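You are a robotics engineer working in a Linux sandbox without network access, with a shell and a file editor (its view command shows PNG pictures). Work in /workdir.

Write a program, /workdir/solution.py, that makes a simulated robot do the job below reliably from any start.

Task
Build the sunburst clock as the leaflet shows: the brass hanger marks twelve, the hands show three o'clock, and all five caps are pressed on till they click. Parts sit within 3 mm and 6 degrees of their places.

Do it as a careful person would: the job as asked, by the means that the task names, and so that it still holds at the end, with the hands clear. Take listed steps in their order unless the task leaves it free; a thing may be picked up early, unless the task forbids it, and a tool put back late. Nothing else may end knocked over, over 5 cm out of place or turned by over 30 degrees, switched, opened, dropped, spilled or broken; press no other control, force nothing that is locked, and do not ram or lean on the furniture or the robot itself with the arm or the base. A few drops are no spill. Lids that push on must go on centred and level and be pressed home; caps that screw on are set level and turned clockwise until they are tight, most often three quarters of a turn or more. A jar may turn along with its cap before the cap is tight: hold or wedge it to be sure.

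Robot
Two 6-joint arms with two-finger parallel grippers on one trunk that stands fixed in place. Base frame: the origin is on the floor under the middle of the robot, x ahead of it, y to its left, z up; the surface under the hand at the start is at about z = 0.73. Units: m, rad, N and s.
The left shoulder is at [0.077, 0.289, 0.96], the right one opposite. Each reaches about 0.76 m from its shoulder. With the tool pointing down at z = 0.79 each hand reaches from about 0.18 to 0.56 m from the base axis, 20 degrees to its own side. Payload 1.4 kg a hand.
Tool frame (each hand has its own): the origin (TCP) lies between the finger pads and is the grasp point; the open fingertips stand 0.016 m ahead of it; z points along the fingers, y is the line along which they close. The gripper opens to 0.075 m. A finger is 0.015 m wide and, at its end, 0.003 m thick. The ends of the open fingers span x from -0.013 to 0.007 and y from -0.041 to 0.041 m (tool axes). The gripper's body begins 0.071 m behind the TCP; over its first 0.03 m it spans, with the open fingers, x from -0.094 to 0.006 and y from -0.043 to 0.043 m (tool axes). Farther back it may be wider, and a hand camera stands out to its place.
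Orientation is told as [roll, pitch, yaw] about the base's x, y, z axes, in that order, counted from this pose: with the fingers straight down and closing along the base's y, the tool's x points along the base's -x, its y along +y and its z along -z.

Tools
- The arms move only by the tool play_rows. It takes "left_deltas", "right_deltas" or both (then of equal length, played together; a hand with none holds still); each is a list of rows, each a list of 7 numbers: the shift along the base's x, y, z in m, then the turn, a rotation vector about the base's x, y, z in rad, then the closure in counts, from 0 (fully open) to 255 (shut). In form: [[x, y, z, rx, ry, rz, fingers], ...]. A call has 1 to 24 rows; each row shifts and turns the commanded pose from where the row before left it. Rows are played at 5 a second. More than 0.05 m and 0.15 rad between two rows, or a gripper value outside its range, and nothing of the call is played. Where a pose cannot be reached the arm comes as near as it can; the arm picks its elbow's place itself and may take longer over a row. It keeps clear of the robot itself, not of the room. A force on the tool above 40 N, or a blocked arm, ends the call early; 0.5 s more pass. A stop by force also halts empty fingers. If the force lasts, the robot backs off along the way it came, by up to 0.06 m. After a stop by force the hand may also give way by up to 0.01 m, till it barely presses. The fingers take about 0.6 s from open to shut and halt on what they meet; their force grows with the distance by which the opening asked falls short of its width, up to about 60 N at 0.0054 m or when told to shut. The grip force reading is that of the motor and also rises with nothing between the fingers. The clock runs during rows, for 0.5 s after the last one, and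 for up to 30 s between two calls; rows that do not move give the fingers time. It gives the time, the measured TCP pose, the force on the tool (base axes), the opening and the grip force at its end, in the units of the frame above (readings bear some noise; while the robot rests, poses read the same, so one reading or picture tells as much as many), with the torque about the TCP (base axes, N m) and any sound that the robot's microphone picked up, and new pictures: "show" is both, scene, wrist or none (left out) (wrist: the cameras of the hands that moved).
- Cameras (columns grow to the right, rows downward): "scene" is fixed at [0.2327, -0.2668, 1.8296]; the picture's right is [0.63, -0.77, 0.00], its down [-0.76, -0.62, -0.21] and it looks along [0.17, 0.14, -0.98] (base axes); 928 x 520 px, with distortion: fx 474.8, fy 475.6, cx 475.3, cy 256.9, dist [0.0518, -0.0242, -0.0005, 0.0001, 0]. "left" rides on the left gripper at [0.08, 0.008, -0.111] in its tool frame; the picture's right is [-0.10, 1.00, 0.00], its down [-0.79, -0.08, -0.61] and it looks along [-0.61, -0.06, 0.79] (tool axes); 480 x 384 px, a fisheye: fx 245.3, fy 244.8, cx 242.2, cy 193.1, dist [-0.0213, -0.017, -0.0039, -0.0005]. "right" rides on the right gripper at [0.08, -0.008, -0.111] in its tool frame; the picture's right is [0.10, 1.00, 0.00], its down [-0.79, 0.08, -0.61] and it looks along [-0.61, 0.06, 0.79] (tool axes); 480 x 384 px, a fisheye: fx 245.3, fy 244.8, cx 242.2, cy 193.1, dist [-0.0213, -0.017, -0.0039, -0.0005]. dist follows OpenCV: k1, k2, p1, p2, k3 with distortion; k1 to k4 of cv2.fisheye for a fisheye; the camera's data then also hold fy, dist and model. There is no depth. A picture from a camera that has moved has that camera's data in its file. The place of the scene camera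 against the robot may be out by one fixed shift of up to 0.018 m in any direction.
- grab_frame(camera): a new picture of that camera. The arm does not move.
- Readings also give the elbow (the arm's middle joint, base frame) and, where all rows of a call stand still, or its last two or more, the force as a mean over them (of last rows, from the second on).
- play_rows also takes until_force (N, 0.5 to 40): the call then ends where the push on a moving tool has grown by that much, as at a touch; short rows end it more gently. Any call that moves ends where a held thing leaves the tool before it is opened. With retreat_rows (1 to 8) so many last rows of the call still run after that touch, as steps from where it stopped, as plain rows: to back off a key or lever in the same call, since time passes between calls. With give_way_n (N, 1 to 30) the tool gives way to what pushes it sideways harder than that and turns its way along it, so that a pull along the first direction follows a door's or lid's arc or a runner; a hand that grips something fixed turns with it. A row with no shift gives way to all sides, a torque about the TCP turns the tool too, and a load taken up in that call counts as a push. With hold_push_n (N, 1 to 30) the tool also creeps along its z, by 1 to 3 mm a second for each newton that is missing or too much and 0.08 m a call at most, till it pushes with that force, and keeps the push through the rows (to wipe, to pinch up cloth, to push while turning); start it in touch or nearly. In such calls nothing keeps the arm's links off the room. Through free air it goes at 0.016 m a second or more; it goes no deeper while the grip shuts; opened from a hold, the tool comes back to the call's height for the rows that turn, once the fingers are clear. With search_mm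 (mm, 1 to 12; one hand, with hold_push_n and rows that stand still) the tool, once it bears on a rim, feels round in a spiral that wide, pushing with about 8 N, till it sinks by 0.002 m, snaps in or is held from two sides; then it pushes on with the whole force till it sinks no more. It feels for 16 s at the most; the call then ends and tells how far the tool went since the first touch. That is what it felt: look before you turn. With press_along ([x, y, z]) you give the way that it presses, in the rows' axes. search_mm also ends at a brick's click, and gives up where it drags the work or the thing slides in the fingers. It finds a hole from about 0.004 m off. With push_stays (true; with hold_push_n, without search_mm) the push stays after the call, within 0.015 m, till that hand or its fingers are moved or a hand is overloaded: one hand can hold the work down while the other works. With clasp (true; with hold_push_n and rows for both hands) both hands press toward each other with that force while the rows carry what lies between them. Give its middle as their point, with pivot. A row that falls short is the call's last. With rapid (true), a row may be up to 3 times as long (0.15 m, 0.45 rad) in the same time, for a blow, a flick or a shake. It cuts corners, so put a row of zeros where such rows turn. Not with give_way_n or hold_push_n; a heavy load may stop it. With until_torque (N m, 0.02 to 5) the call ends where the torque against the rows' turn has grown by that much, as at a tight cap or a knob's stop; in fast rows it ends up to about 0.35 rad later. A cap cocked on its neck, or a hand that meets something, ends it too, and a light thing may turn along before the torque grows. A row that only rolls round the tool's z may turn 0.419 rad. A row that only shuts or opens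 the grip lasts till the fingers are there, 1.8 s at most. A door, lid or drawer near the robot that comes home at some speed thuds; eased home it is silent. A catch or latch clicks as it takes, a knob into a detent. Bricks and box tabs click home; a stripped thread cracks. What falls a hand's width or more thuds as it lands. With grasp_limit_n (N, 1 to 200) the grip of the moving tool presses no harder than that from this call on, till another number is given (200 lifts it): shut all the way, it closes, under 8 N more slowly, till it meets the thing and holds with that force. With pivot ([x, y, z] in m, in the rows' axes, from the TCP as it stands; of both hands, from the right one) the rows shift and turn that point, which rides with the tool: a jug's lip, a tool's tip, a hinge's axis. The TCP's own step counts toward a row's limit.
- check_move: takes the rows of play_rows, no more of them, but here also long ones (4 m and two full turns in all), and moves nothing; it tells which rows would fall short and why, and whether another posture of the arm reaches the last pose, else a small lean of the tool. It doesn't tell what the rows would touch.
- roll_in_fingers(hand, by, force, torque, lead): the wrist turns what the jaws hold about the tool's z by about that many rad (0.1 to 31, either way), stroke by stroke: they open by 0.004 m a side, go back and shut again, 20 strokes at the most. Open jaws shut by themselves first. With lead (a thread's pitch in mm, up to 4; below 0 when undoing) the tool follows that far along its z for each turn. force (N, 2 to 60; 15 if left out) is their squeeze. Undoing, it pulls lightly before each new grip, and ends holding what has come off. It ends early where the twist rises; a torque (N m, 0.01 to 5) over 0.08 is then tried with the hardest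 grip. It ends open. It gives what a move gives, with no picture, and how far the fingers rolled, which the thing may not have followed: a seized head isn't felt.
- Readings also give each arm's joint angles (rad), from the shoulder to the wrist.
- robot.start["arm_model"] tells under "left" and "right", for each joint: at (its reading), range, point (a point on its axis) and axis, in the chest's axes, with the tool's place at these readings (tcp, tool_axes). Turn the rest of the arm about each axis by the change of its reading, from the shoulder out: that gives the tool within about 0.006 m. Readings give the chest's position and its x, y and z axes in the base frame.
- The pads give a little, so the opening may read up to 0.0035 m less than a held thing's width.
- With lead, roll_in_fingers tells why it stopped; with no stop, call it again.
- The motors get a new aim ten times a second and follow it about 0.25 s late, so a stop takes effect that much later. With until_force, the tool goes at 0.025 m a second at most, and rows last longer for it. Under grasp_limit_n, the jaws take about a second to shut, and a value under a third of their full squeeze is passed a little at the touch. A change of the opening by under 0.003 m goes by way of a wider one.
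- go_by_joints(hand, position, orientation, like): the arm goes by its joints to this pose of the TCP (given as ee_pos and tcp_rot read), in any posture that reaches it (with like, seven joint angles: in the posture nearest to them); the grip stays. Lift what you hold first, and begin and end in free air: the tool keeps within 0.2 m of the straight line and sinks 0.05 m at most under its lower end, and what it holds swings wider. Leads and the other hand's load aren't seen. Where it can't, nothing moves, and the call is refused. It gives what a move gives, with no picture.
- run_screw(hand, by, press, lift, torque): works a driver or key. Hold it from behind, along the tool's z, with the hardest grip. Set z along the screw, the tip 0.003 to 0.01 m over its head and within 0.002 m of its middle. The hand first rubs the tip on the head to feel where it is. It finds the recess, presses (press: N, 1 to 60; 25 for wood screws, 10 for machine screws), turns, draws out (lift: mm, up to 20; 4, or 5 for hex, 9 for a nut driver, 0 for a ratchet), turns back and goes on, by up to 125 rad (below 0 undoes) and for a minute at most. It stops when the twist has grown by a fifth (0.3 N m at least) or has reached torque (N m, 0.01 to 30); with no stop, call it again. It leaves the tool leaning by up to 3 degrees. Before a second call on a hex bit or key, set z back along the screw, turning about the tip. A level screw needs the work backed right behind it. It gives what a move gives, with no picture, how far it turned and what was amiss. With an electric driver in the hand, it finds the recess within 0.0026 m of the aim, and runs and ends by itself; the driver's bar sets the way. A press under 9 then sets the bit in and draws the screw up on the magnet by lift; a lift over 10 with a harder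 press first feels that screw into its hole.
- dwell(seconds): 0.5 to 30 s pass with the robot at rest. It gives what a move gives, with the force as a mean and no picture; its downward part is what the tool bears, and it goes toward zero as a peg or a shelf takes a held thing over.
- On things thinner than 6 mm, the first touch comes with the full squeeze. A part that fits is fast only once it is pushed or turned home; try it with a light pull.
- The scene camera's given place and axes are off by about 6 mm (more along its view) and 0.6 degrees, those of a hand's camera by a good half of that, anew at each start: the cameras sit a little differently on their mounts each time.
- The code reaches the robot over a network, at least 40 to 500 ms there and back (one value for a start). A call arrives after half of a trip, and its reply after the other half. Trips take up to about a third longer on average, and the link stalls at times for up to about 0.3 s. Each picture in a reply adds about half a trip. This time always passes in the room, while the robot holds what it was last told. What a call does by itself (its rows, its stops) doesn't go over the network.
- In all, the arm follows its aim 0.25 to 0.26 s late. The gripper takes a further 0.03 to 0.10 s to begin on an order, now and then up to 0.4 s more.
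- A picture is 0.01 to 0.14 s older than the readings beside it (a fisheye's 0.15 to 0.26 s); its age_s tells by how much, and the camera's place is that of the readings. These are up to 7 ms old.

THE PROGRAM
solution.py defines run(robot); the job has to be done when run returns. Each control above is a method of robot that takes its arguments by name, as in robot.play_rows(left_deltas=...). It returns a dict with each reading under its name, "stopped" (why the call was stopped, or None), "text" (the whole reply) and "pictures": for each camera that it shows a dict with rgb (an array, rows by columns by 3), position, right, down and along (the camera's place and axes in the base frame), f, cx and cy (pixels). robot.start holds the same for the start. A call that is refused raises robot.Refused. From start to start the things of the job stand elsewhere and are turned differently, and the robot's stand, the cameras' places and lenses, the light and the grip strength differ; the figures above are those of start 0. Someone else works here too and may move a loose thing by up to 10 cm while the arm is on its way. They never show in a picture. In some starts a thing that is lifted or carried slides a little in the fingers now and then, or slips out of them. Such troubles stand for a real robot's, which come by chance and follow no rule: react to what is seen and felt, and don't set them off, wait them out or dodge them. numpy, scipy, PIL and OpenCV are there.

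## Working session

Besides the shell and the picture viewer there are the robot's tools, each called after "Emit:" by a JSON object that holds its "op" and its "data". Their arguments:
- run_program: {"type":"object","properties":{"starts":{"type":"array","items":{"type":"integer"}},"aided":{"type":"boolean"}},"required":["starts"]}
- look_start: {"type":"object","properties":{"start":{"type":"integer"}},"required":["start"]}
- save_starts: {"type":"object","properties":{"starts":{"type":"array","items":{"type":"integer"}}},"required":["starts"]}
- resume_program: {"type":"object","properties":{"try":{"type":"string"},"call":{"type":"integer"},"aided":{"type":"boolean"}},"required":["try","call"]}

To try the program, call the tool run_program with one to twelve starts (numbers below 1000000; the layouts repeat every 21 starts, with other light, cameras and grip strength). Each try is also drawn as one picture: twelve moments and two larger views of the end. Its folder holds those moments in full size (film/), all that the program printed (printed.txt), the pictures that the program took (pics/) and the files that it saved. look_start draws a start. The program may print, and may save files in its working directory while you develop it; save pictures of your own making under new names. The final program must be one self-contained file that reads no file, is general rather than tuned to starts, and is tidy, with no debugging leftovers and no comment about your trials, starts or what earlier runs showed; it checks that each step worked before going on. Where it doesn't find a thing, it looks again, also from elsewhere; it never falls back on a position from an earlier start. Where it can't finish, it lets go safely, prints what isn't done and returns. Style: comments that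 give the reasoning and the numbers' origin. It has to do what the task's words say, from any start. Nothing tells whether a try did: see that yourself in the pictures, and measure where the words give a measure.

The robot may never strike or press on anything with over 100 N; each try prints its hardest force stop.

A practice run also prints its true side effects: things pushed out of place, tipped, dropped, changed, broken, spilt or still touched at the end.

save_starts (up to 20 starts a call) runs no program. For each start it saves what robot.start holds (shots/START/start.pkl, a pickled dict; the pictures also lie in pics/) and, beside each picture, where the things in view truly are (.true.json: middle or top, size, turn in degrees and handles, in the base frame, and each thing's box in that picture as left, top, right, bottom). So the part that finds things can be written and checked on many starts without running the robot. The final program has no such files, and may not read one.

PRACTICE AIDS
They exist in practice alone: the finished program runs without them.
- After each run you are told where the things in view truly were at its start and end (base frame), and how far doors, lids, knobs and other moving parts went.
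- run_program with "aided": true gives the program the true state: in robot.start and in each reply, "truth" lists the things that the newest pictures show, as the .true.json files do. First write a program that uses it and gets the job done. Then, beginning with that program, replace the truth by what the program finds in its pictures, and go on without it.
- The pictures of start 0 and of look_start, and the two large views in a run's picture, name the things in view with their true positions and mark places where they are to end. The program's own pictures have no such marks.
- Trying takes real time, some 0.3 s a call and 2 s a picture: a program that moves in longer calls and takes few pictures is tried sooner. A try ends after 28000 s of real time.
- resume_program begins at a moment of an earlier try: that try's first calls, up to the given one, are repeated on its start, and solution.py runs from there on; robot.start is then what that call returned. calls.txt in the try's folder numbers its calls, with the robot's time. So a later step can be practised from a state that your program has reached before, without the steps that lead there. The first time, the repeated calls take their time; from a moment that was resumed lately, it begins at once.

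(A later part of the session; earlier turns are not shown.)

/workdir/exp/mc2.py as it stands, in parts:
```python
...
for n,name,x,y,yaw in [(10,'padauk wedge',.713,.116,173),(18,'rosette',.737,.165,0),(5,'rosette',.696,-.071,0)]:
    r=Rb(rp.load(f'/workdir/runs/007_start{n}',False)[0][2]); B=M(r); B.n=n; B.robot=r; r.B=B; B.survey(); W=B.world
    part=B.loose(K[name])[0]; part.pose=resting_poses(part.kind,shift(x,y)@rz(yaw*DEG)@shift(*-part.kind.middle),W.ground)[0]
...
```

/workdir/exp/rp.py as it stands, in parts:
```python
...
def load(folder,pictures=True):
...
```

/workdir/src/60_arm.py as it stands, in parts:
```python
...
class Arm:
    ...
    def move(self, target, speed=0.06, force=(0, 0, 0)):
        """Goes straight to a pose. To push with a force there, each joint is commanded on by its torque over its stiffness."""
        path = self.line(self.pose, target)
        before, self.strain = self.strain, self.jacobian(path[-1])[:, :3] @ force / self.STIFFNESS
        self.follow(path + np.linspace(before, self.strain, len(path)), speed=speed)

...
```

Emit:
{"op": "run_program", "data": {"starts": [6,27,48,69,90,111], "aided": true}}

```text
start 6: the program ran to its end; ended at 533 s after 338 calls; force stops 1, the hardest at 42 N; side effects: clock padauk is still touched; picture: runs/021_start6/film.png
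truly, at the start (base frame, m): padauk clock wedge middle [0.483, -0.012, 0.746], turned 180.0 degrees; maple clock wedge middle [0.357, -0.552, 0.746], turned 102.0 degrees; walnut clock wedge middle [0.293, -0.16, 0.737], turned 124.0 degrees; padauk clock wedge middle [0.668, -0.556, 0.737], turned -106.0 degrees; maple clock wedge middle [0.652, 0.124, 0.74], turned -98.0 degrees; walnut clock wedge middle [0.297, -0.448, 0.742], turned -151.0 degrees; padauk clock wedge middle [0.377, 0.072, 0.746], turned 180.0 degrees; maple clock wedge middle [0.466, -0.472, 0.746], turned -115.0 degrees; walnut clock wedge middle [0.377, 0.156, 0.746], turned 0.0 degrees; padauk clock wedge middle [0.429, -0.657, 0.737], turned -159.0 degrees; maple clock wedge middle [0.522, 0.122, 0.746], turned 135.0 degrees; walnut clock wedge middle [0.483, -0.368, 0.746], turned 180.0 degrees; clock rosette middle [0.674, -0.194, 0.735], turned 18.0 degrees; short hour hand middle [0.565, -0.418, 0.75], turned -90.0 degrees; long minute hand middle [0.597, -0.518, 0.75], turned -90.0 degrees; brass clock cap middle [0.332, 0.237, 0.736], turned 21.0 degrees
truly, at the end (base frame, m): padauk clock wedge middle [0.483, -0.012, 0.746], turned 180.0 degrees; maple clock wedge middle [0.357, -0.552, 0.746], turned 102.0 degrees; walnut clock wedge middle [0.293, -0.16, 0.737], turned 124.0 degrees; padauk clock wedge middle [0.668, -0.556, 0.737], turned -106.0 degrees; maple clock wedge middle [0.652, 0.124, 0.74], turned -98.0 degrees; walnut clock wedge middle [0.297, -0.448, 0.742], turned -151.0 degrees; padauk clock wedge middle [0.485, 0.332, 0.757], turned 6.0 degrees; maple clock wedge middle [0.466, -0.472, 0.746], turned -115.0 degrees; walnut clock wedge middle [0.377,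 0.156, 0.746], turned 0.0 degrees; padauk clock wedge middle [0.429, -0.657, 0.737], turned -159.0 degrees; maple clock wedge middle [0.522, 0.122, 0.746], turned 135.0 degrees; walnut clock wedge middle [0.483, -0.368, 0.746], turned 180.0 degrees; clock rosette middle [0.674, -0.194, 0.735], turned 18.0 degrees; short hour hand middle [0.565, -0.418, 0.75], turned -90.0 degrees; long minute hand middle [0.597, -0.518, 0.75], turned -90.0 degrees; brass clock cap middle [0.332, 0.237, 0.736], turned 21.0 degrees
cpu 22

start 27: the program ran to its end; ended at 267 s after 172 calls; force stops 0; side effects: none; picture: runs/021_start27/film.png
truly, at the start (base frame, m): padauk clock wedge middle [0.483, -0.012, 0.746], turned 180.0 degrees; maple clock wedge middle [0.357, -0.552, 0.746], turned 102.0 degrees; walnut clock wedge middle [0.293, -0.16, 0.737], turned 124.0 degrees; padauk clock wedge middle [0.668, -0.556, 0.737], turned -106.0 degrees; maple clock wedge middle [0.652, 0.124, 0.74], turned -98.0 degrees; walnut clock wedge middle [0.297, -0.448, 0.742], turned -151.0 degrees; padauk clock wedge middle [0.377, 0.072, 0.746], turned 180.0 degrees; maple clock wedge middle [0.466, -0.472, 0.746], turned -115.0 degrees; walnut clock wedge middle [0.377, 0.156, 0.746], turned 0.0 degrees; padauk clock wedge middle [0.429, -0.657, 0.737], turned -159.0 degrees; maple clock wedge middle [0.522, 0.122, 0.746], turned 135.0 degrees; walnut clock wedge middle [0.483, -0.368, 0.746], turned 180.0 degrees; clock rosette middle [0.674, -0.194, 0.735], turned 18.0 degrees; short hour hand middle [0.565, -0.418, 0.75], turned -90.0 degrees; long minute hand middle [0.597, -0.518, 0.75], turned -90.0 degrees; brass clock cap middle [0.332, 0.237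, 0.736], turned 21.0 degrees
truly, at the end (base frame, m): padauk clock wedge middle [0.483, -0.012, 0.746], turned 180.0 degrees; maple clock wedge middle [0.357, -0.552, 0.746], turned 102.0 degrees; walnut clock wedge middle [0.293, -0.16, 0.737], turned 124.0 degrees; padauk clock wedge middle [0.668, -0.556, 0.737], turned -106.0 degrees; maple clock wedge middle [0.652, 0.124, 0.74], turned -98.0 degrees; walnut clock wedge middle [0.297, -0.448, 0.742], turned -151.0 degrees; padauk clock wedge middle [0.377, 0.072, 0.746], turned 180.0 degrees; maple clock wedge middle [0.466, -0.472, 0.746], turned -115.0 degrees; walnut clock wedge middle [0.579, 0.357, 0.738], turned 15.0 degrees; padauk clock wedge middle [0.429, -0.657, 0.737], turned -159.0 degrees; maple clock wedge middle [0.522, 0.122, 0.746], turned 135.0 degrees; walnut clock wedge middle [0.483, -0.368, 0.746], turned 180.0 degrees; clock rosette middle [0.674, -0.194, 0.735], turned 18.0 degrees; short hour hand middle [0.565, -0.418, 0.75], turned -90.0 degrees; long minute hand middle [0.597, -0.518, 0.75], turned -90.0 degrees; brass clock cap middle [0.332, 0.237, 0.736], turned 21.0 degrees
cpu 15

start 48: the program ran to its end; ended at 537 s after 375 calls; force stops 0; side effects: clock padauk is still touched; picture: runs/021_start48/film.png
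truly, at the start (base frame, m): padauk clock wedge middle [0.483, -0.012, 0.746], turned 180.0 degrees; maple clock wedge middle [0.357, -0.552, 0.746], turned 102.0 degrees; walnut clock wedge middle [0.293, -0.16, 0.737], turned 124.0 degrees; padauk clock wedge middle [0.668, -0.556, 0.737], turned -106.0 degrees; maple clock wedge middle [0.652, 0.124, 0.74], turned -98.0 degrees; walnut clock wedge middle [0.297, -0.448, 0.742], turned -151.0 degrees; padauk clock wedge middle [0.377, 0.072, 0.746], turned 180.0 degrees; maple clock wedge middle [0.466, -0.472, 0.746], turned -115.0 degrees; walnut clock wedge middle [0.377, 0.156, 0.746], turned 0.0 degrees; padauk clock wedge middle [0.429, -0.657, 0.737], turned -159.0 degrees; maple clock wedge middle [0.522, 0.122, 0.746], turned 135.0 degrees; walnut clock wedge middle [0.483, -0.368, 0.746], turned 180.0 degrees; clock rosette middle [0.674, -0.194, 0.735], turned 18.0 degrees; short hour hand middle [0.565, -0.418, 0.75], turned -90.0 degrees; long minute hand middle [0.597, -0.518, 0.75], turned -90.0 degrees; brass clock cap middle [0.332, 0.237, 0.736], turned 21.0 degrees
truly, at the end (base frame, m): padauk clock wedge middle [0.483, -0.012, 0.746], turned 180.0 degrees; maple clock wedge middle [0.357, -0.552, 0.746], turned 102.0 degrees; walnut clock wedge middle [0.293, -0.16, 0.737], turned 124.0 degrees; padauk clock wedge middle [0.668, -0.556, 0.737], turned -106.0 degrees; maple clock wedge middle [0.652, 0.124, 0.74], turned -98.0 degrees; walnut clock wedge middle [0.297, -0.449, 0.742], turned -151.0 degrees; padauk clock wedge middle [0.488, 0.335, 0.755], turned -3.0 degrees; maple clock wedge middle [0.466, -0.472, 0.746], turned -115.0 degrees; walnut clock wedge middle [0.377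, 0.156, 0.746], turned 0.0 degrees; padauk clock wedge middle [0.429, -0.657, 0.737], turned -159.0 degrees; maple clock wedge middle [0.522, 0.122, 0.746], turned 135.0 degrees; walnut clock wedge middle [0.483, -0.368, 0.746], turned 180.0 degrees; clock rosette middle [0.674, -0.194, 0.735], turned 18.0 degrees; short hour hand middle [0.565, -0.418, 0.75], turned -90.0 degrees; long minute hand middle [0.597, -0.518, 0.75], turned -90.0 degrees; brass clock cap middle [0.332, 0.237, 0.736], turned 21.0 degrees
cpu 18

start 69: the program ran to its end; ended at 541 s after 306 calls; force stops 0; side effects: clock walnut is still touched; picture: runs/021_start69/film.png
truly, at the start (base frame, m): padauk clock wedge middle [0.483, -0.012, 0.746], turned 180.0 degrees; maple clock wedge middle [0.357, -0.552, 0.746], turned 102.0 degrees; walnut clock wedge middle [0.293, -0.16, 0.737], turned 124.0 degrees; padauk clock wedge middle [0.668, -0.556, 0.737], turned -106.0 degrees; maple clock wedge middle [0.652, 0.124, 0.74], turned -98.0 degrees; walnut clock wedge middle [0.297, -0.448, 0.742], turned -151.0 degrees; padauk clock wedge middle [0.377, 0.072, 0.746], turned 180.0 degrees; maple clock wedge middle [0.466, -0.472, 0.746], turned -115.0 degrees; walnut clock wedge middle [0.377, 0.156, 0.746], turned 0.0 degrees; padauk clock wedge middle [0.429, -0.657, 0.737], turned -159.0 degrees; maple clock wedge middle [0.522, 0.122, 0.746], turned 135.0 degrees; walnut clock wedge middle [0.483, -0.368, 0.746], turned 180.0 degrees; clock rosette middle [0.674, -0.194, 0.735], turned 18.0 degrees; short hour hand middle [0.565, -0.418, 0.75], turned -90.0 degrees; long minute hand middle [0.597, -0.518, 0.75], turned -90.0 degrees; brass clock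 cap middle [0.332, 0.237, 0.736], turned 21.0 degrees
truly, at the end (base frame, m): padauk clock wedge middle [0.483, -0.012, 0.746], turned 180.0 degrees; maple clock wedge middle [0.357, -0.552, 0.746], turned 102.0 degrees; walnut clock wedge middle [0.293, -0.16, 0.737], turned 124.0 degrees; padauk clock wedge middle [0.668, -0.556, 0.737], turned -106.0 degrees; maple clock wedge middle [0.652, 0.124, 0.74], turned -98.0 degrees; walnut clock wedge middle [0.297, -0.448, 0.742], turned -151.0 degrees; maple clock wedge middle [0.466, -0.472, 0.746], turned -115.0 degrees; walnut clock wedge middle [0.476, 0.339, 0.758], turned 15.0 degrees; padauk clock wedge middle [0.429, -0.657, 0.737], turned -159.0 degrees; maple clock wedge middle [0.522, 0.122, 0.746], turned 135.0 degrees; walnut clock wedge middle [0.483, -0.368, 0.746], turned 180.0 degrees; clock rosette middle [0.674, -0.194, 0.735], turned 18.0 degrees; short hour hand middle [0.565, -0.418, 0.75], turned -90.0 degrees; long minute hand middle [0.597, -0.518, 0.75], turned -90.0 degrees; brass clock cap middle [0.332, 0.237, 0.736], turned 21.0 degrees; brass clock cap middle [0.648, -0.069, 0.736], turned -6.0 degrees
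cpu 18

start 90: the program ran to its end; ended at 567 s after 307 calls; force stops 1, the hardest at 46 N; side effects: clock padauk is still touched; picture: runs/021_start90/film.png
truly, at the start (base frame, m): padauk clock wedge middle [0.483, -0.012, 0.746], turned 180.0 degrees; maple clock wedge middle [0.357, -0.552, 0.746], turned 102.0 degrees; walnut clock wedge middle [0.293, -0.16, 0.737], turned 124.0 degrees; padauk clock wedge middle [0.668, -0.556, 0.737], turned -106.0 degrees; maple clock wedge middle [0.652, 0.124, 0.74], turned -98.0 degrees; walnut clock wedge middle [0.297, -0.448, 0.742], turned -151.0 degrees; padauk clock wedge middle [0.377, 0.072, 0.746], turned 180.0 degrees; maple clock wedge middle [0.466, -0.472, 0.746], turned -115.0 degrees; walnut clock wedge middle [0.377, 0.156, 0.746], turned 0.0 degrees; padauk clock wedge middle [0.429, -0.657, 0.737], turned -159.0 degrees; maple clock wedge middle [0.522, 0.122, 0.746], turned 135.0 degrees; walnut clock wedge middle [0.483, -0.368, 0.746], turned 180.0 degrees; clock rosette middle [0.674, -0.194, 0.735], turned 18.0 degrees; short hour hand middle [0.565, -0.418, 0.75], turned -90.0 degrees; long minute hand middle [0.597, -0.518, 0.75], turned -90.0 degrees; brass clock cap middle [0.332, 0.237, 0.736], turned 21.0 degrees
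truly, at the end (base frame, m): padauk clock wedge middle [0.483, -0.012, 0.746], turned 180.0 degrees; maple clock wedge middle [0.357, -0.552, 0.746], turned 102.0 degrees; walnut clock wedge middle [0.293, -0.16, 0.737], turned 124.0 degrees; padauk clock wedge middle [0.668, -0.556, 0.737], turned -106.0 degrees; maple clock wedge middle [0.652, 0.124, 0.74], turned -98.0 degrees; walnut clock wedge middle [0.297, -0.448, 0.742], turned -151.0 degrees; padauk clock wedge middle [0.504, 0.332, 0.757], turned -172.0 degrees; maple clock wedge middle [0.466, -0.472, 0.746], turned -115.0 degrees; walnut clock wedge middle [0.377, 0.156, 0.746], turned 0.0 degrees; padauk clock wedge middle [0.429, -0.657, 0.737], turned -159.0 degrees; maple clock wedge middle [0.522, 0.122, 0.746], turned 135.0 degrees; walnut clock wedge middle [0.483, -0.368, 0.746], turned 180.0 degrees; clock rosette middle [0.674, -0.194, 0.735], turned 18.0 degrees; short hour hand middle [0.565, -0.418, 0.75], turned -90.0 degrees; long minute hand middle [0.597, -0.518, 0.75], turned -90.0 degrees; brass clock cap middle [0.332, 0.237, 0.736], turned 21.0 degrees
cpu 17

start 111: the program ran to its end; ended at 179 s after 94 calls; force stops 0; side effects: none; picture: runs/021_start111/film.png
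truly, at the start (base frame, m): padauk clock wedge middle [0.483, -0.012, 0.746], turned 180.0 degrees; maple clock wedge middle [0.357, -0.552, 0.746], turned 102.0 degrees; walnut clock wedge middle [0.293, -0.16, 0.737], turned 124.0 degrees; padauk clock wedge middle [0.668, -0.556, 0.737], turned -106.0 degrees; maple clock wedge middle [0.652, 0.124, 0.74], turned -98.0 degrees; walnut clock wedge middle [0.297, -0.448, 0.742], turned -151.0 degrees; padauk clock wedge middle [0.377, 0.072, 0.746], turned 180.0 degrees; maple clock wedge middle [0.466, -0.472, 0.746], turned -115.0 degrees; walnut clock wedge middle [0.377, 0.156, 0.746], turned 0.0 degrees; padauk clock wedge middle [0.429, -0.657, 0.737], turned -159.0 degrees; maple clock wedge middle [0.522, 0.122, 0.746], turned 135.0 degrees; walnut clock wedge middle [0.483, -0.368, 0.746], turned 180.0 degrees; clock rosette middle [0.674, -0.194, 0.735], turned 18.0 degrees; short hour hand middle [0.565, -0.418, 0.75], turned -90.0 degrees; long minute hand middle [0.597, -0.518, 0.75], turned -90.0 degrees; brass clock cap middle [0.332, 0.237, 0.736], turned 21.0 degrees
truly, at the end (base frame, m): padauk clock wedge middle [0.483, -0.012, 0.746], turned 180.0 degrees; maple clock wedge middle [0.357, -0.552, 0.746], turned 102.0 degrees; walnut clock wedge middle [0.293, -0.16, 0.737], turned 124.0 degrees; padauk clock wedge middle [0.668, -0.556, 0.737], turned -106.0 degrees; maple clock wedge middle [0.652, 0.124, 0.74], turned -98.0 degrees; walnut clock wedge middle [0.297, -0.449, 0.742], turned -151.0 degrees; padauk clock wedge middle [0.377, 0.072, 0.746], turned 180.0 degrees; maple clock wedge middle [0.466, -0.472, 0.746], turned -115.0 degrees; walnut clock wedge middle [0.389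, 0.174, 0.746], turned -11.0 degrees; padauk clock wedge middle [0.429, -0.657, 0.737], turned -159.0 degrees; maple clock wedge middle [0.522, 0.122, 0.746], turned 135.0 degrees; walnut clock wedge middle [0.483, -0.368, 0.746], turned 180.0 degrees; clock rosette middle [0.674, -0.194, 0.735], turned 18.0 degrees; short hour hand middle [0.565, -0.418, 0.75], turned -90.0 degrees; long minute hand middle [0.597, -0.518, 0.75], turned -90.0 degrees; brass clock cap middle [0.332, 0.237, 0.736], turned 21.0 degrees
cpu 14
```

```bash
cd /workdir; for s in 6 27 48 69 90 111; do echo "=== $s"; grep -E "TRIAL|TROUBLE|SKIP" runs/021_start$s/log.txt | cut -c1-150 | sed 's/TRIAL //; s/  */ /g'; done
```

```text
=== 6
98|179 flip 0 lean 45 turn 20 x -26 touch 0 w 38 12 12 [0.6 0.9 1. ] [-0.3 0.6 0.5] [-3.4 -0.4 -4.4 3. ]
100|185 TROUBLE the left arm stopped: stopped in row 6 (left hand): the force on the tool passed its limit at 42 N (the readings are from after the st
129|227 flip 0 lean 34 turn -10 x -26 touch 1 w 34 28 28 [ 7. -0.4 0.1] [ 6.9 -0.3 0.2] [ 2.3 -0.5 0.1 -3.7]
142|244 flip 0 lean 40 turn 0 x -26 touch 1 w 34 29 29 [6.8 1. 0.1] [ 6.6 1.3 -0. ] [2. 0.1 0.1 0.2]
156|264 flip 0 lean 45 turn 10 x 5 touch 1 w 49 44 44 [7.1 1.9 0.3] [7. 2.2 0.3] [ 3.8 -2. -0.2 9.4]
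170|284 flip 0 lean 28 turn -20 x 5 touch 1 w 50 49 49 [6.2 0.7 0.2] [5.9 0.4 0.1] [-0.1 -0.3 0. -1.2]
185|307 flip 0 lean 40 turn 20 x -14 touch 0 w 43 36 36 [-0.7 -0.2 0.4] [-1.2 -0.2 0. ] [ 5.5 3.1 0.6 19.3]
200|328 flip 0 lean 45 turn -10 x 5 touch 0 w 49 48 48 [-1. 0.2 0.1] [-1.1 0.3 0.1] [ 1.5 -1.2 0.5 4.2]
214|348 flip 0 lean 34 turn -20 x -14 touch 1 w 44 35 35 [5.6 0. 0.2] [5.7 0.3 0.1] [ 2. -1.1 0.7 -14.9]
227|366 flip 0 lean 40 turn 20 x 5 touch 1 w 50 48 48 [ 7.1 -0. 0.5] [6.9 0.1 0.4] [-0.1 -0.5 0.1 4.5]
242|388 flip 0 lean 45 turn 10 x 5 touch 1 w 49 45 44 [ 5.3 -0.1 0.5] [ 5.2 -0.1 0.4] [ 5.8 -1.6 -1.2 10.7]
256|409 flip 0 lean 28 turn -20 x -26 touch 1 w 38 27 27 [ 6.7 -0.6 0.1] [ 6.5 -0.5 -0. ] [ 2.8 -3.2 0.7 -12.3]
271|430 flip 0 lean 40 turn -10 x 5 touch 0 w 49 49 49 [-0.9 0.5 0.3] [-1.1 0.2 0.3] [ 0.3 -0. 0.1 -0.8]
285|453 flip 0 lean 45 turn 20 x -26 touch 0 w 38 0 0 [-0.6 0.7 -0.3] [-1.1 0.7 -0.6] [0. 0. 0. 0.]
310|492 flip 0 lean 34 turn 10 x 5 touch 1 w 49 44 44 [ 7.1 0.3 -0.1] [ 6.6 0.5 -0.4] [ 4.1 -1.9 0.6 9.8]
323|510 flip 0 lean 40 turn 10 x -26 touch 1 w 34 27 27 [8.2 0.7 0.2] [7.8 0.8 0.2] [0.5 2.4 0.9 8.8]
338|532 flip 0 lean 45 turn 0 x 5 touch 1 w 49 46 46 [ 6.3 -0.5 0.3] [ 5.6 -0.8 0.1] [1.3 0. 0. 0.3]
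=== 27
70|128 flip 0 lean 40 turn 20 x -14 touch 1 w 44 34 34 [ 5.9 0.3 -1. ] [ 5.4 0.3 -1.2] [ 5.9 2.8 2.3 18.1]
85|152 flip 0 lean 45 turn 10 x 5 touch 1 w 49 49 49 [ 5.3 0.3 -0.7] [ 5.2 -0.2 -0.9] [ 0. -0.1 0. 1.2]
99|172 flip 0 lean 34 turn 0 x -26 touch 1 w 34 30 30 [ 6.6 -0.3 -1.5] [ 6.5 -0.4 -1.6] [ 0.3 0. -0. 0.2]
113|192 flip 0 lean 40 turn 10 x 5 touch 1 w 49 49 49 [ 4.6 0.7 -0.9] [ 3.8 1. -1.6] [0.5 0.2 0.1 0.3]
127|212 flip 0 lean 45 turn 10 x -26 touch 0 w 33 23 23 [0.4 1. 0.8] [0.1 0.9 0.7] [-0. 0. 0. -0.]
129|215 TROUBLE the left arm stopped: stopped in row 4 (left hand): the held thing left the tool; the commanded pose is now the measured one
143|237 TROUBLE the left arm stopped: stopped in row 1 (left hand): the held thing left the tool; the commanded pose is now the measured one
149|245 TROUBLE the left arm stopped: out of reach
155|250 TROUBLE the left arm stopped: out of reach
161|256 TROUBLE the left arm stopped: out of reach
167|262 TROUBLE the left arm stopped: out of reach
=== 48
75|132 flip 0 lean 40 turn 10 x -26 touch 1 w 34 29 29 [ 6. 0.7 -0.7] [ 6. 0.3 -0.8] [3. 1.6 0.4 6. ]
89|150 flip 0 lean 45 turn 0 x -26 touch 1 w 34 31 31 [ 6.1 0.2 -0.9] [ 5.5 0. -1.2] [0.9 0.1 0.1 0. ]
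104|170 flip 0 lean 34 turn -10 x 5 touch 0 w 49 49 49 [ 0.8 -0.8 0.8] [ 0.6 -0.5 0.7] [ 0.4 -0.5 0.1 0.1]
119|191 flip 0 lean 40 turn 20 x -26 touch 0 w 37 29 29 [ 0.4 -0.3 0.9] [ 0.3 -0.3 0.8] [ 3.9 7.5 1.2 21.3]
134|211 flip 0 lean 45 turn -10 x -14 touch 1 w 41 36 36 [ 4.8 0. -0.5] [ 4.6 -0. -0.7] [ 2.6 0.3 0.7 -9.9]
148|230 flip 0 lean 28 turn 10 x 5 touch 1 w 49 46 46 [ 5.3 -0.4 -1.5] [ 5.2 -0.6 -1.5] [ 2. -2.5 1. 10.3]
161|247 flip 0 lean 40 turn -10 x -26 touch 1 w 34 28 28 [ 7.7 -0.7 -0.4] [ 7.4 -1.1 -0.5] [ 1.5 -2.4 0.8 -9.7]
175|266 flip 0 lean 45 turn -10 x -26 touch 1 w 34 29 29 [ 6.3 -0.8 -0.6] [ 5.6 -0.7 -1.1] [ 1.4 -2.1 1. -9. ]
190|287 flip 0 lean 34 turn 20 x -26 touch 0 w 35 30 30 [ 0.8 -1. 1.2] [ 0.3 -1. 0.9] [ 4. 7.4 1.2 19.2]
204|305 flip 0 lean 40 turn 10 x -14 touch 0 w 39 36 36 [0.4 0.1 0.7] [-0. 0.1 0.5] [ 5.5 1.6 1. 11. ]
219|326 flip 0 lean 45 turn -10 x -14 touch 1 w 41 35 35 [ 5.8 0.3 -0.4] [ 5.6 0.2 -0.7] [ 3. 0.6 0.5 -8.4]
233|345 flip 0 lean 28 turn 10 x -26 touch 1 w 34 28 28 [ 6. -0.2 -1.2] [ 5.8 -0.9 -1.3] [3.4 0.9 0.1 4.5]
246|361 flip 0 lean 40 turn 10 x -14 touch 1 w 39 35 35 [ 7.1 -0.5 -0.4] [ 6.7 -1.2 -0.7] [2.7 0.3 0.3 6.2]
260|380 flip 0 lean 45 turn -20 x 5 touch 1 w 50 49 49 [ 5. 0. -0.3] [ 4.4 -0. -0.6] [ 0.2 -0.2 0.1 -1.7]
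274|397 flip 0 lean 34 turn -10 x -14 touch 0 w 39 37 37 [-0. 0.2 0.5] [-0.1 -0. 0.6] [ 2.4 -0.3 0.8 -8.7]
289|420 TROUBLE the left arm stopped: stopped in row 5 (left hand): the held thing left the tool; the commanded pose is now the measured one
289|420 flip 0 lean 40 turn 10 x -14 touch 0 w 39 31 -1 [-0.9 -0.4 -0.1] [-1. -0.3 -0.1] [0. 0. 0. 0.]
317|459 flip 0 lean 45 turn -10 x 5 touch 1 w 49 48 48 [ 5.4 -0.2 -0.7] [ 5.1 -0.3 -0.9] [ 0.5 -0.4 0.1 -0.6]
331|478 flip 0 lean 28 turn -10 x 5 touch 1 w 49 44 44 [ 5.7 -0. -1. ] [ 5.3 -0.1 -1.2] [ 6.2 1.9 0.3 -11.8]
344|495 flip 0 lean 40 turn -10 x -14 touch 1 w 39 34 34 [ 8.9 -0.8 -0.8] [ 8.8 -1.1 -0.9] [ 2.4 -0.2 0.4 -5.7]
359|515 flip 0 lean 45 turn 0 x -26 touch 1 w 34 30 30 [ 6.2 -0.8 -0.9] [ 5.9 -1.3 -1.2] [ 2.2 0.1 0.1 -0.4]
375|537 flip 0 lean 34 turn -10 x -14 touch 0 w 39 35 35 [-0.6 -0.5 0. ] [-0.6 -0. -0.2] [ 6. -0.7 1. -8.7]
=== 69
69|140 flip 0 lean 40 turn 10 x -26 touch 0 w 33 29 29 [0.6 0. 1.2] [ 0.4 -0.2 1.1] [ 4.3 4.6 1.1 13. ]
82|164 flip 0 lean 45 turn 10 x -26 touch 0 w 33 0 0 [-0.6 -0.3 -0.5] [-1.1 0.1 -0.6] [0. 0. 0. 0.]
110|215 flip 0 lean 34 turn 10 x 5 touch 1 w 49 45 45 [ 5.6 0.7 -0.5] [ 5.5 0.7 -0.6] [ 3.1 -2. 0. 8.4]
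123|237 flip 0 lean 40 turn -10 x -14 touch 1 w 39 35 35 [ 7. 0.9 -0.7] [ 6.8 0.7 -0.8] [ 3.3 -0.8 0.8 -9.1]
137|260 flip 0 lean 45 turn 0 x -26 touch 1 w 34 30 30 [ 6.1 1. -0.2] [ 6.1 1. -0.4] [ 0.5 -0.2 0.1 -0.6]
151|283 flip 0 lean 28 turn -10 x -14 touch 1 w 39 36 36 [ 6.2 0. -0.7] [ 6. 0.3 -0.8] [ 1.7 0.2 -0. -3.8]
165|306 flip 0 lean 40 turn -20 x -14 touch 0 w 43 36 35 [0.1 0.2 0.5] [0.1 0.2 0.4] [ 6. -3.2 0.2 -20.5]
179|329 flip 0 lean 45 turn 10 x -26 touch 0 w 33 29 29 [ 1.4 -0.1 0.9] [ 1.1 -0.1 0.7] [ 3.4 3.6 0.8 10. ]
193|353 flip 0 lean 34 turn -20 x 5 touch 1 w 50 50 50 [ 6.2 0.1 -0.2] [ 5.9 0.5 -0.6] [-0.4 -0.1 0.1 -1.7]
206|374 flip 0 lean 40 turn 0 x -26 touch 1 w 34 30 30 [ 7.1 0.6 -0.8] [ 6.9 0.4 -0.9] [ 2. -0.1 0.1 -0.4]
220|397 flip 0 lean 45 turn 20 x -14 touch 1 w 44 35 35 [5.7 0.9 0.3] [ 5.5 0.5 -0.1] [ 4.2 1.6 0.5 16.6]
234|421 flip 0 lean 28 turn -10 x -14 touch 1 w 39 36 36 [ 5.8 -0.1 -0.9] [ 5.3 -0.1 -1.2] [ 2.1 0.1 0. -3.5]
249|446 flip 0 lean 40 turn -10 x -14 touch 0 w 39 37 37 [-0.2 0.4 0.3] [-0.4 0.3 0.2] [ 4.8 -1.4 1.2 -10.2]
263|469 flip 0 lean 45 turn -20 x -14 touch 0 w 44 34 34 [0.7 1. 1. ] [0.8 1. 1. ] [ 6.2 -2.6 1. -19.8]
278|494 flip 0 lean 34 turn 10 x 5 touch 1 w 49 46 46 [ 5.4 1.2 -0.3] [ 5.3 1.3 -0.8] [ 2.3 -1.6 0.4 6.8]
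292|517 flip 0 lean 40 turn 10 x 5 touch 1 w 49 45 45 [ 6.3 0.7 -0.5] [ 5.7 0.9 -0.7] [ 3.2 -1.5 0.3 7.4]
306|540 flip 0 lean 45 turn 10 x -26 touch 1 w 34 30 29 [6.3 0.5 0. ] [ 5.7 0.4 -0.4] [1. 1.3 0.9 6.4]
=== 90
70|147 flip 180 lean 40 turn 10 x 5 touch 1 w 49 49 49 [ 6. 0. -1.3] [ 5.8 -0. -1.4] [ 1. 0.5 1.3 -2. ]
85|173 flip 180 lean 45 turn -10 x -14 touch 1 w 41 40 40 [ 6.1 0.7 -0.4] [ 3.9 1.2 -1.9] [-0.4 0.2 0.1 -6.2]
100|199 flip 180 lean 34 turn -10 x 5 touch 1 w 49 49 49 [ 5.8 0.4 -1.4] [ 5.2 0.3 -1.7] [ 0.2 -0.2 1.1 0.3]
114|223 flip 180 lean 40 turn -10 x -26 touch 1 w 34 34 34 [ 6. -1. -0.5] [ 5. -1.3 -1.1] [ 0.5 -1.5 -0.1 -2.6]
128|249 TROUBLE the left arm stopped: stopped in row 4 (left hand): the held thing left the tool; the commanded pose is now the measured one
128|249 flip 180 lean 45 turn 20 x -14 touch 0 w 44 36 -1 [-0. -0.1 -0.6] [-5.1 -0.4 -3.9] [0. 0. 0. 0.]
157|302 flip 180 lean 28 turn 10 x -14 touch 0 w 39 38 38 [0.3 0.5 0.5] [0.1 0.4 0.5] [ 0.4 0.4 -0. 1.1]
170|324 flip 180 lean 40 turn -20 x 5 touch 1 w 50 49 49 [ 7.1 -0.1 -1.1] [ 6.8 -0.2 -1.3] [-1. -0. 0.1 0. ]
184|348 flip 180 lean 45 turn -20 x -26 touch 1 w 38 33 33 [ 6. -0.2 -0.2] [ 4.8 -0.7 -1.2] [ 2. -5. 0.2 -12. ]
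198|372 flip 180 lean 34 turn -20 x 5 touch 1 w 50 49 49 [ 5.1 -0.4 -1. ] [ 5.1 -0.5 -1.4] [-1.2 -0.1 0.1 -0.2]
211|394 flip 180 lean 40 turn 10 x -14 touch 1 w 39 39 39 [ 5.4 -0.2 -0.5] [ 3.9 0.2 -1.3] [ 1.4 0.8 -0. 8. ]
226|420 flip 180 lean 45 turn -10 x 5 touch 0 w 49 49 49 [ 0.3 -0. -0.2] [ 0.6 -0. 0.2] [ 1.5 -0.5 1.1 1.6]
242|449 flip 180 lean 28 turn 0 x -14 touch 0 w 37 37 37 [-1.5 0.2 -0.6] [-1.5 0.1 -0.6] [-0.3 0.1 0. 0.1]
257|475 flip 180 lean 40 turn -10 x -14 touch 1 w 39 39 39 [ 4. -0.6 -1.3] [ 3.4 -0.7 -1.5] [ 0.7 -0.5 0.1 -5.7]
270|496 flip 180 lean 45 turn 0 x 5 touch 1 w 49 50 50 [ 5.9 0.2 -0.4] [ 5.5 0.4 -0.6] [ 0.6 0.1 -5.7 0.2]
272|502 TROUBLE the left arm stopped: stopped in row 5 (left hand): the force on the tool passed its limit at 46 N (the readings are from after the st
307|566 flip 180 lean 34 turn -10 x 5 touch 1 w 49 49 49 [ 5.8 0.5 -1.5] [ 6. 0.5 -1.5] [ 0.6 -0.9 1.1 2.3]
=== 111
56|123 TROUBLE the fingers didn't get down beside the walnut wedge
71|147 TROUBLE the left arm stopped: stopped in row 4 (left hand): the held thing left the tool; the commanded pose is now the measured one
77|156 TROUBLE the left arm stopped: out of reach
83|164 TROUBLE the left arm stopped: out of reach
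89|172 TROUBLE the left arm stopped: out of reach
```

```bash
cd /workdir
cat > exp/mv.py <<'E'
# mv.py RUN [name]: when things moved, from the truth in the replies
import rp,sys,numpy as np
L=rp.load('/workdir/runs/'+sys.argv[1],False); known=[]
for i,(n,k,r) in enumerate(L):
    if not isinstance(r,dict): continue
    for t in r.get('truth') or []:
        if len(sys.argv)>2 and sys.argv[2] not in t['name']: continue
        key=(t['name'],tuple(t['centre']),round(t['yaw']/3))
        if not any(o[0]==key[0] and np.abs(np.subtract(o[1],key[1])).max()<0.0025 and abs(o[2]-key[2])<2 for o in known):
            known.append(key)
            if i>45 or len(sys.argv)>2: print(i,t['name'],t['centre'],t['yaw'],t.get('tilt'))
E
cd exp; python3 mv.py 020_start5 hand; python3 mv.py 020_start6 hand; python3 mv.py 020_start5 cap; cd ..; grep -E "found (minute|hour)" runs/020_start5/log.txt | head -4; sed -n '/^129|/,/^147|/p' runs/020_start5/log.txt | grep -v -E "miss|match" | cut -c1-170
```

```text
0 short hour hand [0.565, -0.418, 0.75] -90.0 0
0 long minute hand [0.597, -0.518, 0.75] -90.0 0
86 long minute hand [0.584, -0.529, 0.746] -85.0 25
0 short hour hand [0.565, -0.418, 0.75] -90.0 0
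0 long minute hand [0.597, -0.518, 0.75] -90.0 0
0 brass clock cap [0.543, 0.054, 0.745] -31.0 0
46|93    found minute hand [ 602.7 -496.4  746.2] 0.68 0
46|93    found hour hand [ 567.4 -404.2  749.9] 0.64 0.0
46|93    found hour hand [ 603.1 -494.5  745.7] 0.56 0.92
46|93    found minute hand [ 570.4 -404.8  744.1] 0.45 0.03
129|290    gripped 12.9 [ 0.1  0.5 -0.9]
130|292 TROUBLE the right arm stopped: stopped in row 5 (right hand): the held thing left the tool; the commanded pose is now the measured one
134|297     look 0.51 272 [-1.   1.2 -0.2  0.3  0.   0.4]
134|297    found cap [ 549.  -151.5  768.1] 0.08 0
134|297    found minute hand [ 567.7 -247.3  765.6] 0.04 0
134|297    found minute hand [ 583.3 -208.5  764.1] 0.02 0
134|297    found cap [ 541.7 -109.6  771.7] 0.0 0
136|300     look 0.7 621 [-0.2  0.6  0.3  0.   0.1  0.1]
136|300    postures [673.5 -51.2 736.8] [46.9 47.7 57.2 50.7 18.3 60.8 38.7 46.5 59.1 66.3 46.8]
136|300    postures [299.8  37.  737.4] [88.5 87.8 73.3 85.5 77.3 71.3 46.  58.4 82.9 74.8 70.4]
136|300    found cap [299.8  37.  737.4] 0.88 0.91
136|300    found upturned cap [672.7 -53.4 735.1] 0.57 0
136|300    found cap [ 455.7 -163.3  766.8] 0.28 0
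136|300    found cap [484.5 -72.1 754.3] 0.04 0.0
136|300    found cap [417.4 -72.4 763.6] 0.0 0.0
136|300 SHOVE upturned cap [672.7 -53.4 735.1] right risk inf gain 13.07 [-23.1  -9.6   0. ] 11.0 lean 45.0 1.84
140|308     look 0.85 14 [-0.3  1.  -0.1  0.1  0.   0.1]
140|308    seen upturned cap 0.02 [ 2.3  6.4  1.4 -1.5 -0.8  0. ]
140|308    postures [791.4 -61.  736.7] [64.2 64.  48.4 54.8 65.7 57.5 63.1 81.  81.3 71.5 57.7]
140|308    found lying cap [788.4 -62.6 736.7] 0.81 0
140|308    found cap [ 711.  -131.   736.3] 0.38 0
140|308    found cap [780.9 -61.3 735.1] 0.37 0.38
140|308    found cap [ 555.9 -108.8  755.9] 0.06 0
144|321     look 0.69 406 [-0.   0.5 -0.7  0.2 -0.1 -0. ]
147|332     look 0.7 651 [0.4 0.4 0.1 0.1 0.  0. ]
```

```bash
cd /workdir; cat src/45_calibration.py | sed -n 1,149p
```

```text
# ---------------------------------------------------------------- calibration

class Calibration:
    """Where one hand and its camera truly are for given readings.

    The errors are a shift of the whole arm (3), an offset of each joint (6), the sag under gravity of joints two
    to five (4) and the lean of the trunk (2). A Kalman filter learns them from pictures of the board and the base.
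    """

    # The readings are 2 to 6 degrees off, nearly all of it in the wrist; the usual sag was measured on the arm.
    USUAL = np.r_[0, 0, 0, 0, 0, 0.7, 0, 0, 0, 0.2, 1.45, 0.55, -1.8, 0, -0.7] * DEG
    SIGMA = np.r_[[8 * MM] * 3, np.array([0.7, 0.5, 0.4, 4, 3, 3, 0.4, 0.3, 0.3, 0.5, 0.15, 0.5]) * DEG]
    # What the calibration leaves over from one posture to the next.
    PLAY = spread([0.8 * MM] * 3, [0.07 * DEG] * 3, [0.2 * DEG] * 3, [0] * 6)

    def __init__(self, chain, mount):
        self.chain, self.mount = chain, mount
        # With the tool straight ahead the fingertips are only millimetres off, whatever the offsets are.
        ahead = chain.joints(shift(*chain.root + (0.35, 0, 0)) @ DOWN)
        basis = np.eye(15)
        basis[:3, 3:] = -difference(self.tool(ahead, 1e-6 * basis[3:]), chain.pose(ahead))[:, :3].T * 1e6
        self.usual, self.basis = basis @ self.USUAL, basis * self.SIGMA
        self.errors, self.covariance = self.usual, self.basis @ self.basis.T

    def offsets(self, q, errors):
        """Each joint sags by its lever to the gripper's weight, counted from the lever of a middling posture."""
        pitches = np.cumsum(q[..., 1:4], -1)
        levers = np.cumsum((np.sin(pitches) * (self.chain.links + (0, 0, 0.08)))[..., ::-1], -1)[..., ::-1]
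        loads = np.concatenate([levers / (0.4, 0.3, 0.15) - (1, 1, 0), -np.cos(pitches[..., 2:]) * np.sin(q[..., 4:5])], -1)
        return errors[..., 3:9] + (loads * errors[..., 9:13]) @ np.eye(6)[1:5]

    def footing(self, errors):
        return shift(*(errors[..., :3] + self.chain.root).T) @ rx(errors[..., 13]) @ ry(errors[..., 14]) \
            @ shift(*-self.chain.root)

    def tool(self, q, errors=None):
        errors = self.errors if errors is None else errors
        return self.footing(errors) @ self.chain.pose(q + self.offsets(q, errors))

    def joints(self, T):
        """The readings at which the tool truly has the pose T."""
        q = true = self.chain.joints(inverse(self.footing(self.errors)) @ T)
        for _ in range(3):
            q = true - self.offsets(q, self.errors)
        return q

    def predict(self, view):
        view.pose = self.tool(view.q) @ self.mount

    def learn_mount(self, views):
        """The fingers are in every picture, and their outline places the camera against them."""
        covariance = spread([4 * MM] * 3, [0.25 * DEG] * 3)
        found = []
        for view in views:
            view.pose, view.free[:] = self.mount, True
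            found.append(fit_edges(view, fingertips_shape(view.width), np.eye(4), covariance))
        steps = np.array([difference(fit.pose, np.eye(4)) for fit in found])
        self.mount = inverse(nudge(np.eye(4), np.median(steps, 0))) @ self.mount
        for view in views:
            view.mask_gripper(self.mount)

    def learn(self, view, shape, place, blockers=()):
        """Fits a shape that stands at a known place; corrects the view's pose by it and updates the errors."""
        self.predict(view)
        seems = self.tool(view.q) @ inverse(self.tool(view.q, self.errors + 1e-6 * np.eye(15))) @ place
        jacobian = difference(seems, place).T * 1e6
        expected = jacobian @ (self.covariance + self.PLAY) @ jacobian.T
        fit = fit_edges(view, shape, place, expected, blockers)
        step = difference(fit.pose, place)
        # A weak or very surprising fit has caught the wrong edges (30 is far out for chi-square with 6 degrees).
        if fit.support < 0.38 or step @ np.linalg.solve(expected, step) > 30:
            return None
        gain = self.covariance @ jacobian.T @ np.linalg.inv(expected)
        self.errors = self.errors + gain @ step
        self.covariance = self.covariance - gain @ (expected - fit.covariance) @ gain.T
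        view.pose = place @ inverse(fit.pose) @ view.pose
        return fit


def chroma(rgb):
    """Log ratios red/green and blue/green; they change little with the brightness."""
    level = np.log(np.asarray(rgb, np.float32) + 4)
    return level[..., [0, 2]] - level[..., 1:2]


def hit_level(origins, rays, z):
    return origins + rays * ((z - origins[..., 2]) / np.minimum(rays[..., 2], -0.05))[..., None]


def board_depth(points):
    """How far points of the base's frame lie inside the board's edge (below 0 outside)."""
    return np.minimum(points[..., :2] - BOARD_LOW, BOARD_HIGH - points[..., :2]).min(-1)


def rough_calibration(calibration, views, board=None):
    """Brings an arm to within a few pixels by colour alone: the board is the one blue thing on a wooden table.

    Without a board's pose given, it is found and returned; the arm's own shift in x and y then counts as none.
    """
    pixels = np.mgrid[6:views[0].rgb.shape[1]:10, 6:views[0].rgb.shape[0]:10].reshape(2, -1).T.astype(float)
    index, rays, colours = [], [], []
    for i, view in enumerate(views):
        calibration.predict(view)
        seen = pixels[view.shows(pixels)]
        points = hit_level(view.pose[:3, 3], view.rays(seen) @ view.pose[:3, :3].T, BOARD_TOP)
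        seen = seen[norm(points - view.pose[:3, 3]) < 0.5]
        index += [i] * len(seen)
        rays.append(view.rays(seen))
        colours.append(cv2.blur(view.rgb, (5, 5))[seen[:, 1].astype(int), seen[:, 0].astype(int)])
    rays, colours, q = np.vstack(rays), np.vstack(colours), np.array([view.q for view in views])
    redness = chroma(colours) @ (1, -1)
    lit = colours[:, 1] > 70
    # Wood is some 0.4 redder than the board, and the leaflet's paper some 0.15.
    blue = lit & (redness < np.percentile(redness[lit], 12) + 0.11)

    def ground(errors):
        cameras = (calibration.tool(q, errors) @ calibration.mount)[index]
        return hit_level(cameras[:, :3, 3], np.einsum("nij,nj->ni", cameras[:, :3, :3], rays), BOARD_TOP)

    def misfit(points, place, scale):
        local = apply(inverse(place), points)
        inside = np.minimum(board_depth(local), norm(local[:, :2]) - BASE_RADIUS - 0.004)
        # Parts lie on the board, so a pixel that isn't blue there says less.
        wrong = np.maximum(0, np.where(blue, -inside, inside))
        return np.where(blue, 1, 0.7) * np.tanh(wrong / scale)

    free = [0, 1, 2, 6, 7, 8]
    if board is None:
        points = ground(calibration.errors)[::4]
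        middle = np.median(ground(calibration.errors)[blue], 0)
        places = [shift(middle[0] + x, middle[1] + y, BOARD_TOP) @ rz(turn) for x in np.arange(-0.09, 0.1, 0.03)
                  for y in np.arange(-0.21, 0.22, 0.03) for turn in np.arange(-30, 31, 15) * DEG]
        depths = (board_depth(apply(inverse(place), points)) for place in places)
        scores = [((depth > 0) & (norm(points[:, :2] - place[:2, 3]) > BASE_RADIUS)) @ (blue[::4] - 0.5)
                  for depth, place in zip(depths, places)]
        board, free = places[np.argmax(scores)], free[2:]

    def unpack(x):
        errors = calibration.usual + calibration.basis[:, free] @ x[:len(free)]
        return errors, board @ (shift(*x[4:6] * 0.05) @ rz(x[6] * 0.1) if len(x) > 6 else np.eye(4))

    x = np.zeros(6 if len(free) == 6 else 7)
    for scale in (0.04, 0.015, 0.006):
        x = least_squares(lambda x: np.r_[misfit(ground(unpack(x)[0]), unpack(x)[1], scale), 0.5 * x], x,
                          ftol=1e-3, diff_step=None, max_nfev=15).x
    calibration.errors, board = unpack(x)
    return board
```

```bash
cd /workdir; ls runs | tr '\n' ' '; cat exp/mock.py | head -50; cat exp/mc.py; cat exp/far.py | head -30
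```

```text
002_start1 004_start7 005_start1 005_start2 005_start3 005_start4 006_start4 007_start10 007_start12 007_start16 007_start18 007_start19 007_start2 007_start4 007_start5 007_start7 008_start19 008_start5 008_start6 009_start5 010_start5 011_start5 011_start9 012_start1 012_start19 013_start3 014_start3 014_start4 015_start24 015_start3 015_start45 016_start24 016_start3 016_start45 016_start7 017_start24 017_start45 017_start66 018_start24 018_start3 019_start1 019_start10 019_start12 019_start16 019_start19 019_start2 019_start24 019_start3 019_start4 019_start5 019_start7 019_start9 020_start10 020_start12 020_start16 020_start19 020_start2 020_start3 020_start4 020_start5 020_start6 020_start7 020_start8 020_start9 021_start111 021_start27 021_start48 021_start6 021_start69 021_start90 from dv import *
import solution as S
WW=pickle.load(open('worlds.pkl','rb')); K={k.name:k for k in KINDS+CAP.postures}
class Rb:
    Refused=KeyError
    def __init__(s,start): s.start=start; s.calls=0; s.clock=0; s.cmd={a:reading(start,a) for a in('left','right')}; s.w={'left':.075,'right':.075}; s.B=None
    def reply(s):
        r=dict(s.start,stopped=None,text='',heard='snap' if s.B and s.B.pressing else None); s.calls+=1
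        for a,T in s.cmd.items():
            r[a+'_ee_pos']=T[:3,3]; r[a+'_tcp_rot']=Rotation.from_matrix((T@inverse(DOWN))[:3,:3]).as_euler('xyz'); r[a+'_width']=s.w[a]
        return r
    def go_by_joints(s,**k): return s.reply()
    def play_rows(s,**k):
        for a in s.cmd:
            for row in k.get(a+'_deltas',[]):
                s.cmd[a]=nudge(s.cmd[a],np.array(row[:6])); s.clock+=.2; s.w[a]=.075*(1-row[6]/255) if row[6]<255 else s.hold
                arm=[x for x in s.B.arms if x.side==a][0]
                if arm.chain.margin(arm.chain.joints(s.cmd[a]))<-.15: print('  !! command out of range',arm.chain.joints(s.cmd[a]))
        s.clock+=.9; return s.reply()
Arm.STICTION=Arm.BACKLASH=np.zeros(6); Arm.STIFFNESS=Arm.STIFFNESS*1e6
class M(Builder):
    def survey(s):
        board,clock,fixed,inp,parts,cals=WW[s.n]; W=s.world=World(board); W.clock,W.fixed,W.in_play=clock,fixed.copy(),inp; W.parts=[Part(K[n],T.copy()) for n,T in parts if T[0,3]<.75 or n!='cap']
        caps=[p for p in W.parts if p.kind is CAP]; caps[0].kind=UPTURNED_CAP
        while W.missing(CAP): W.parts.append(Part(CAP,shift(.3,.2,TABLE)))
        for a in s.arms: a.calibration=cals[a.side]; a.regain_command()
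        s.active=s.arms[1]
    pressing=False
    def press_home(s):
        s.pressing=True; r=Builder.press_home(s); s.pressing=False; return r
    def drop_in(s,*a): s.robot.hold=0; return Builder.drop_in(s,*a)
    def look(s,arm,resting_at=None): s.robot.clock+=2
    def confirm(s,arm,part): s.robot.clock+=2; return True
    def pick(s,plan): s.robot.hold=plan.width; return Builder.pick(s,plan)
    def push_along(s,*a): s.robot.hold=0; r=Builder.push_along(s,*a); p=a[1]; p.pose=resting_poses(p.kind,p.pose,s.world.heights([p]))[0]; return r
World.relocate=lambda s,part,view: part
def tr(*a):
    if a[0] in ('SHOVE','TROUBLE') or (a[0] in('PICK','LAY','FIT') and LOUD): print(*[round(float(x),2) if isinstance(x,(float,np.floating)) else x for x in a])
    if a[0] in('PICK','LAY','FIT','SHOVE'): SEQ.append(a[0][0]+('' if a[0]!='PICK' else a[3][0]+'%.0f'%a[5]))
S.trace=tr; LOUD='-v' in sys.argv; np.set_printoptions(precision=0)
for n in [int(a) for a in sys.argv[1:] if a!='-v']:
    SEQ=[]; t=time.process_time(); r=Rb(rp.load(f'/workdir/runs/007_start{n}')[0][2]); B=M(r); B.n=n; B.robot=r; r.B=B; B.build(); print(n,'calls',r.calls,'clock %d cpu %d'%(r.clock,time.process_time()-t),''.join(SEQ).replace('P',' '))
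import sys; A=sys.argv[1:]; sys.argv=sys.argv[:1]
from mock import *
rng=np.random.default_rng(int(A[0])); import collections; C=collections.Counter()
def tr(*a):
    if a[0] in('PICK','SHOVE'): SEQ.append(a[0][0]+a[1][0])
S.trace=tr
for t in range(int(A[1])):
    n=rng.choice(list(WW)); r=Rb(rp.load(f'/workdir/runs/007_start{n}',False)[0][2]); 
    for p in r.start['pictures'].values(): p['rgb']=None
    B=M(r); B.n=n; B.robot=r; r.B=B; B.survey(); W=B.world
    kind=[PADAUK,MAPLE,WALNUT,ROSETTE,CAP,MINUTE_HAND][rng.choice(6,p=[.2,.2,.2,.15,.15,.1])]; part=B.loose(kind)[0]; H=W.heights([part])
    while True:
        xy=rng.uniform((.25,-.66),(.75,.3)); rr=min(norm(xy-a.chain.root[:2]) for a in B.arms)
        T=shift(*xy)@rz(rng.uniform(0,7))@shift(*-part.kind.middle); pts=apply(T,part.kind.tops)
        if (rr<.69 if kind not in HANDS else rr<.65) and (rr>.6 or rng.random()<.15) and (cv2.dilate(H-W.ground,disc(.004))[cells(pts)]<1e-4).all() and W.in_play[cells(pts)].all() and W.base_distance[cells(pts)].min()>.13: break
    part.pose=resting_poses(part.kind,T,W.ground)[0]
    if kind in HANDS: part.pose=shift(z=BLOCK)@part.pose
    B.loose=lambda k:[part]; B.find=lambda *a:None; goals=[g for k,g in leaflet_steps(W.clock) if k is kind][0]; SEQ=[]; T0=part.pose; done=False
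    pk=B.pick
    def pick(plan):
        global done
        if plan.part is part: done=plan.risk; raise StopIteration
        return pk(plan)
    B.pick=pick
    for i in range(8):
        try: B.advance(kind,goals)
        except StopIteration: break
        except Trouble as e: SEQ.append('T')
    C[(bool(done),len(SEQ))]+=1
    if not done or len(SEQ)>3 or done>8: print(n,kind.name,xy*1e3,'r %d'%(rr*1e3),'yaw %d'%(heading(T0)/DEG),done and round(done,1),SEQ,part.middle*1e3,flush=True)
print(sorted(C.items()))
import json,glob,numpy as np
for s in range(21):
    seen={}
    for f in glob.glob(f'/workdir/shots/{s}/pics/*.true.json'):
        for t in json.load(open(f))['things']:
            if 'centre' in t: seen[(t['name'],tuple(np.round(t['centre'],2)))]=t
    out=[]
    for t in seen.values():
        p=np.array(t['centre'])
        if not any(k in t['name'] for k in('wedge','cap','rosette','hand')): 
            if 'base' in t['name']: out.insert(0,'base(%d,%d)'%tuple(p[:2]*1e3))
            continue
        sh=min([(0.06,.3),(0.06,-.3)],key=lambda a:np.hypot(*(p[:2]-a))); v=p[:2]-sh; r=np.hypot(*v)
        if r>.61:
            a=(t.get('yaw',0)-np.degrees(np.arctan2(v[1],v[0]))+180)%360-180
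            out.append('%s r%d a%d (%d,%d) t%d'%(t['name'].replace('clock ','')[:6],r*1e3,a,p[0]*1e3,p[1]*1e3,t.get('tilt',0)))
    print(s,'; '.join(out))
```

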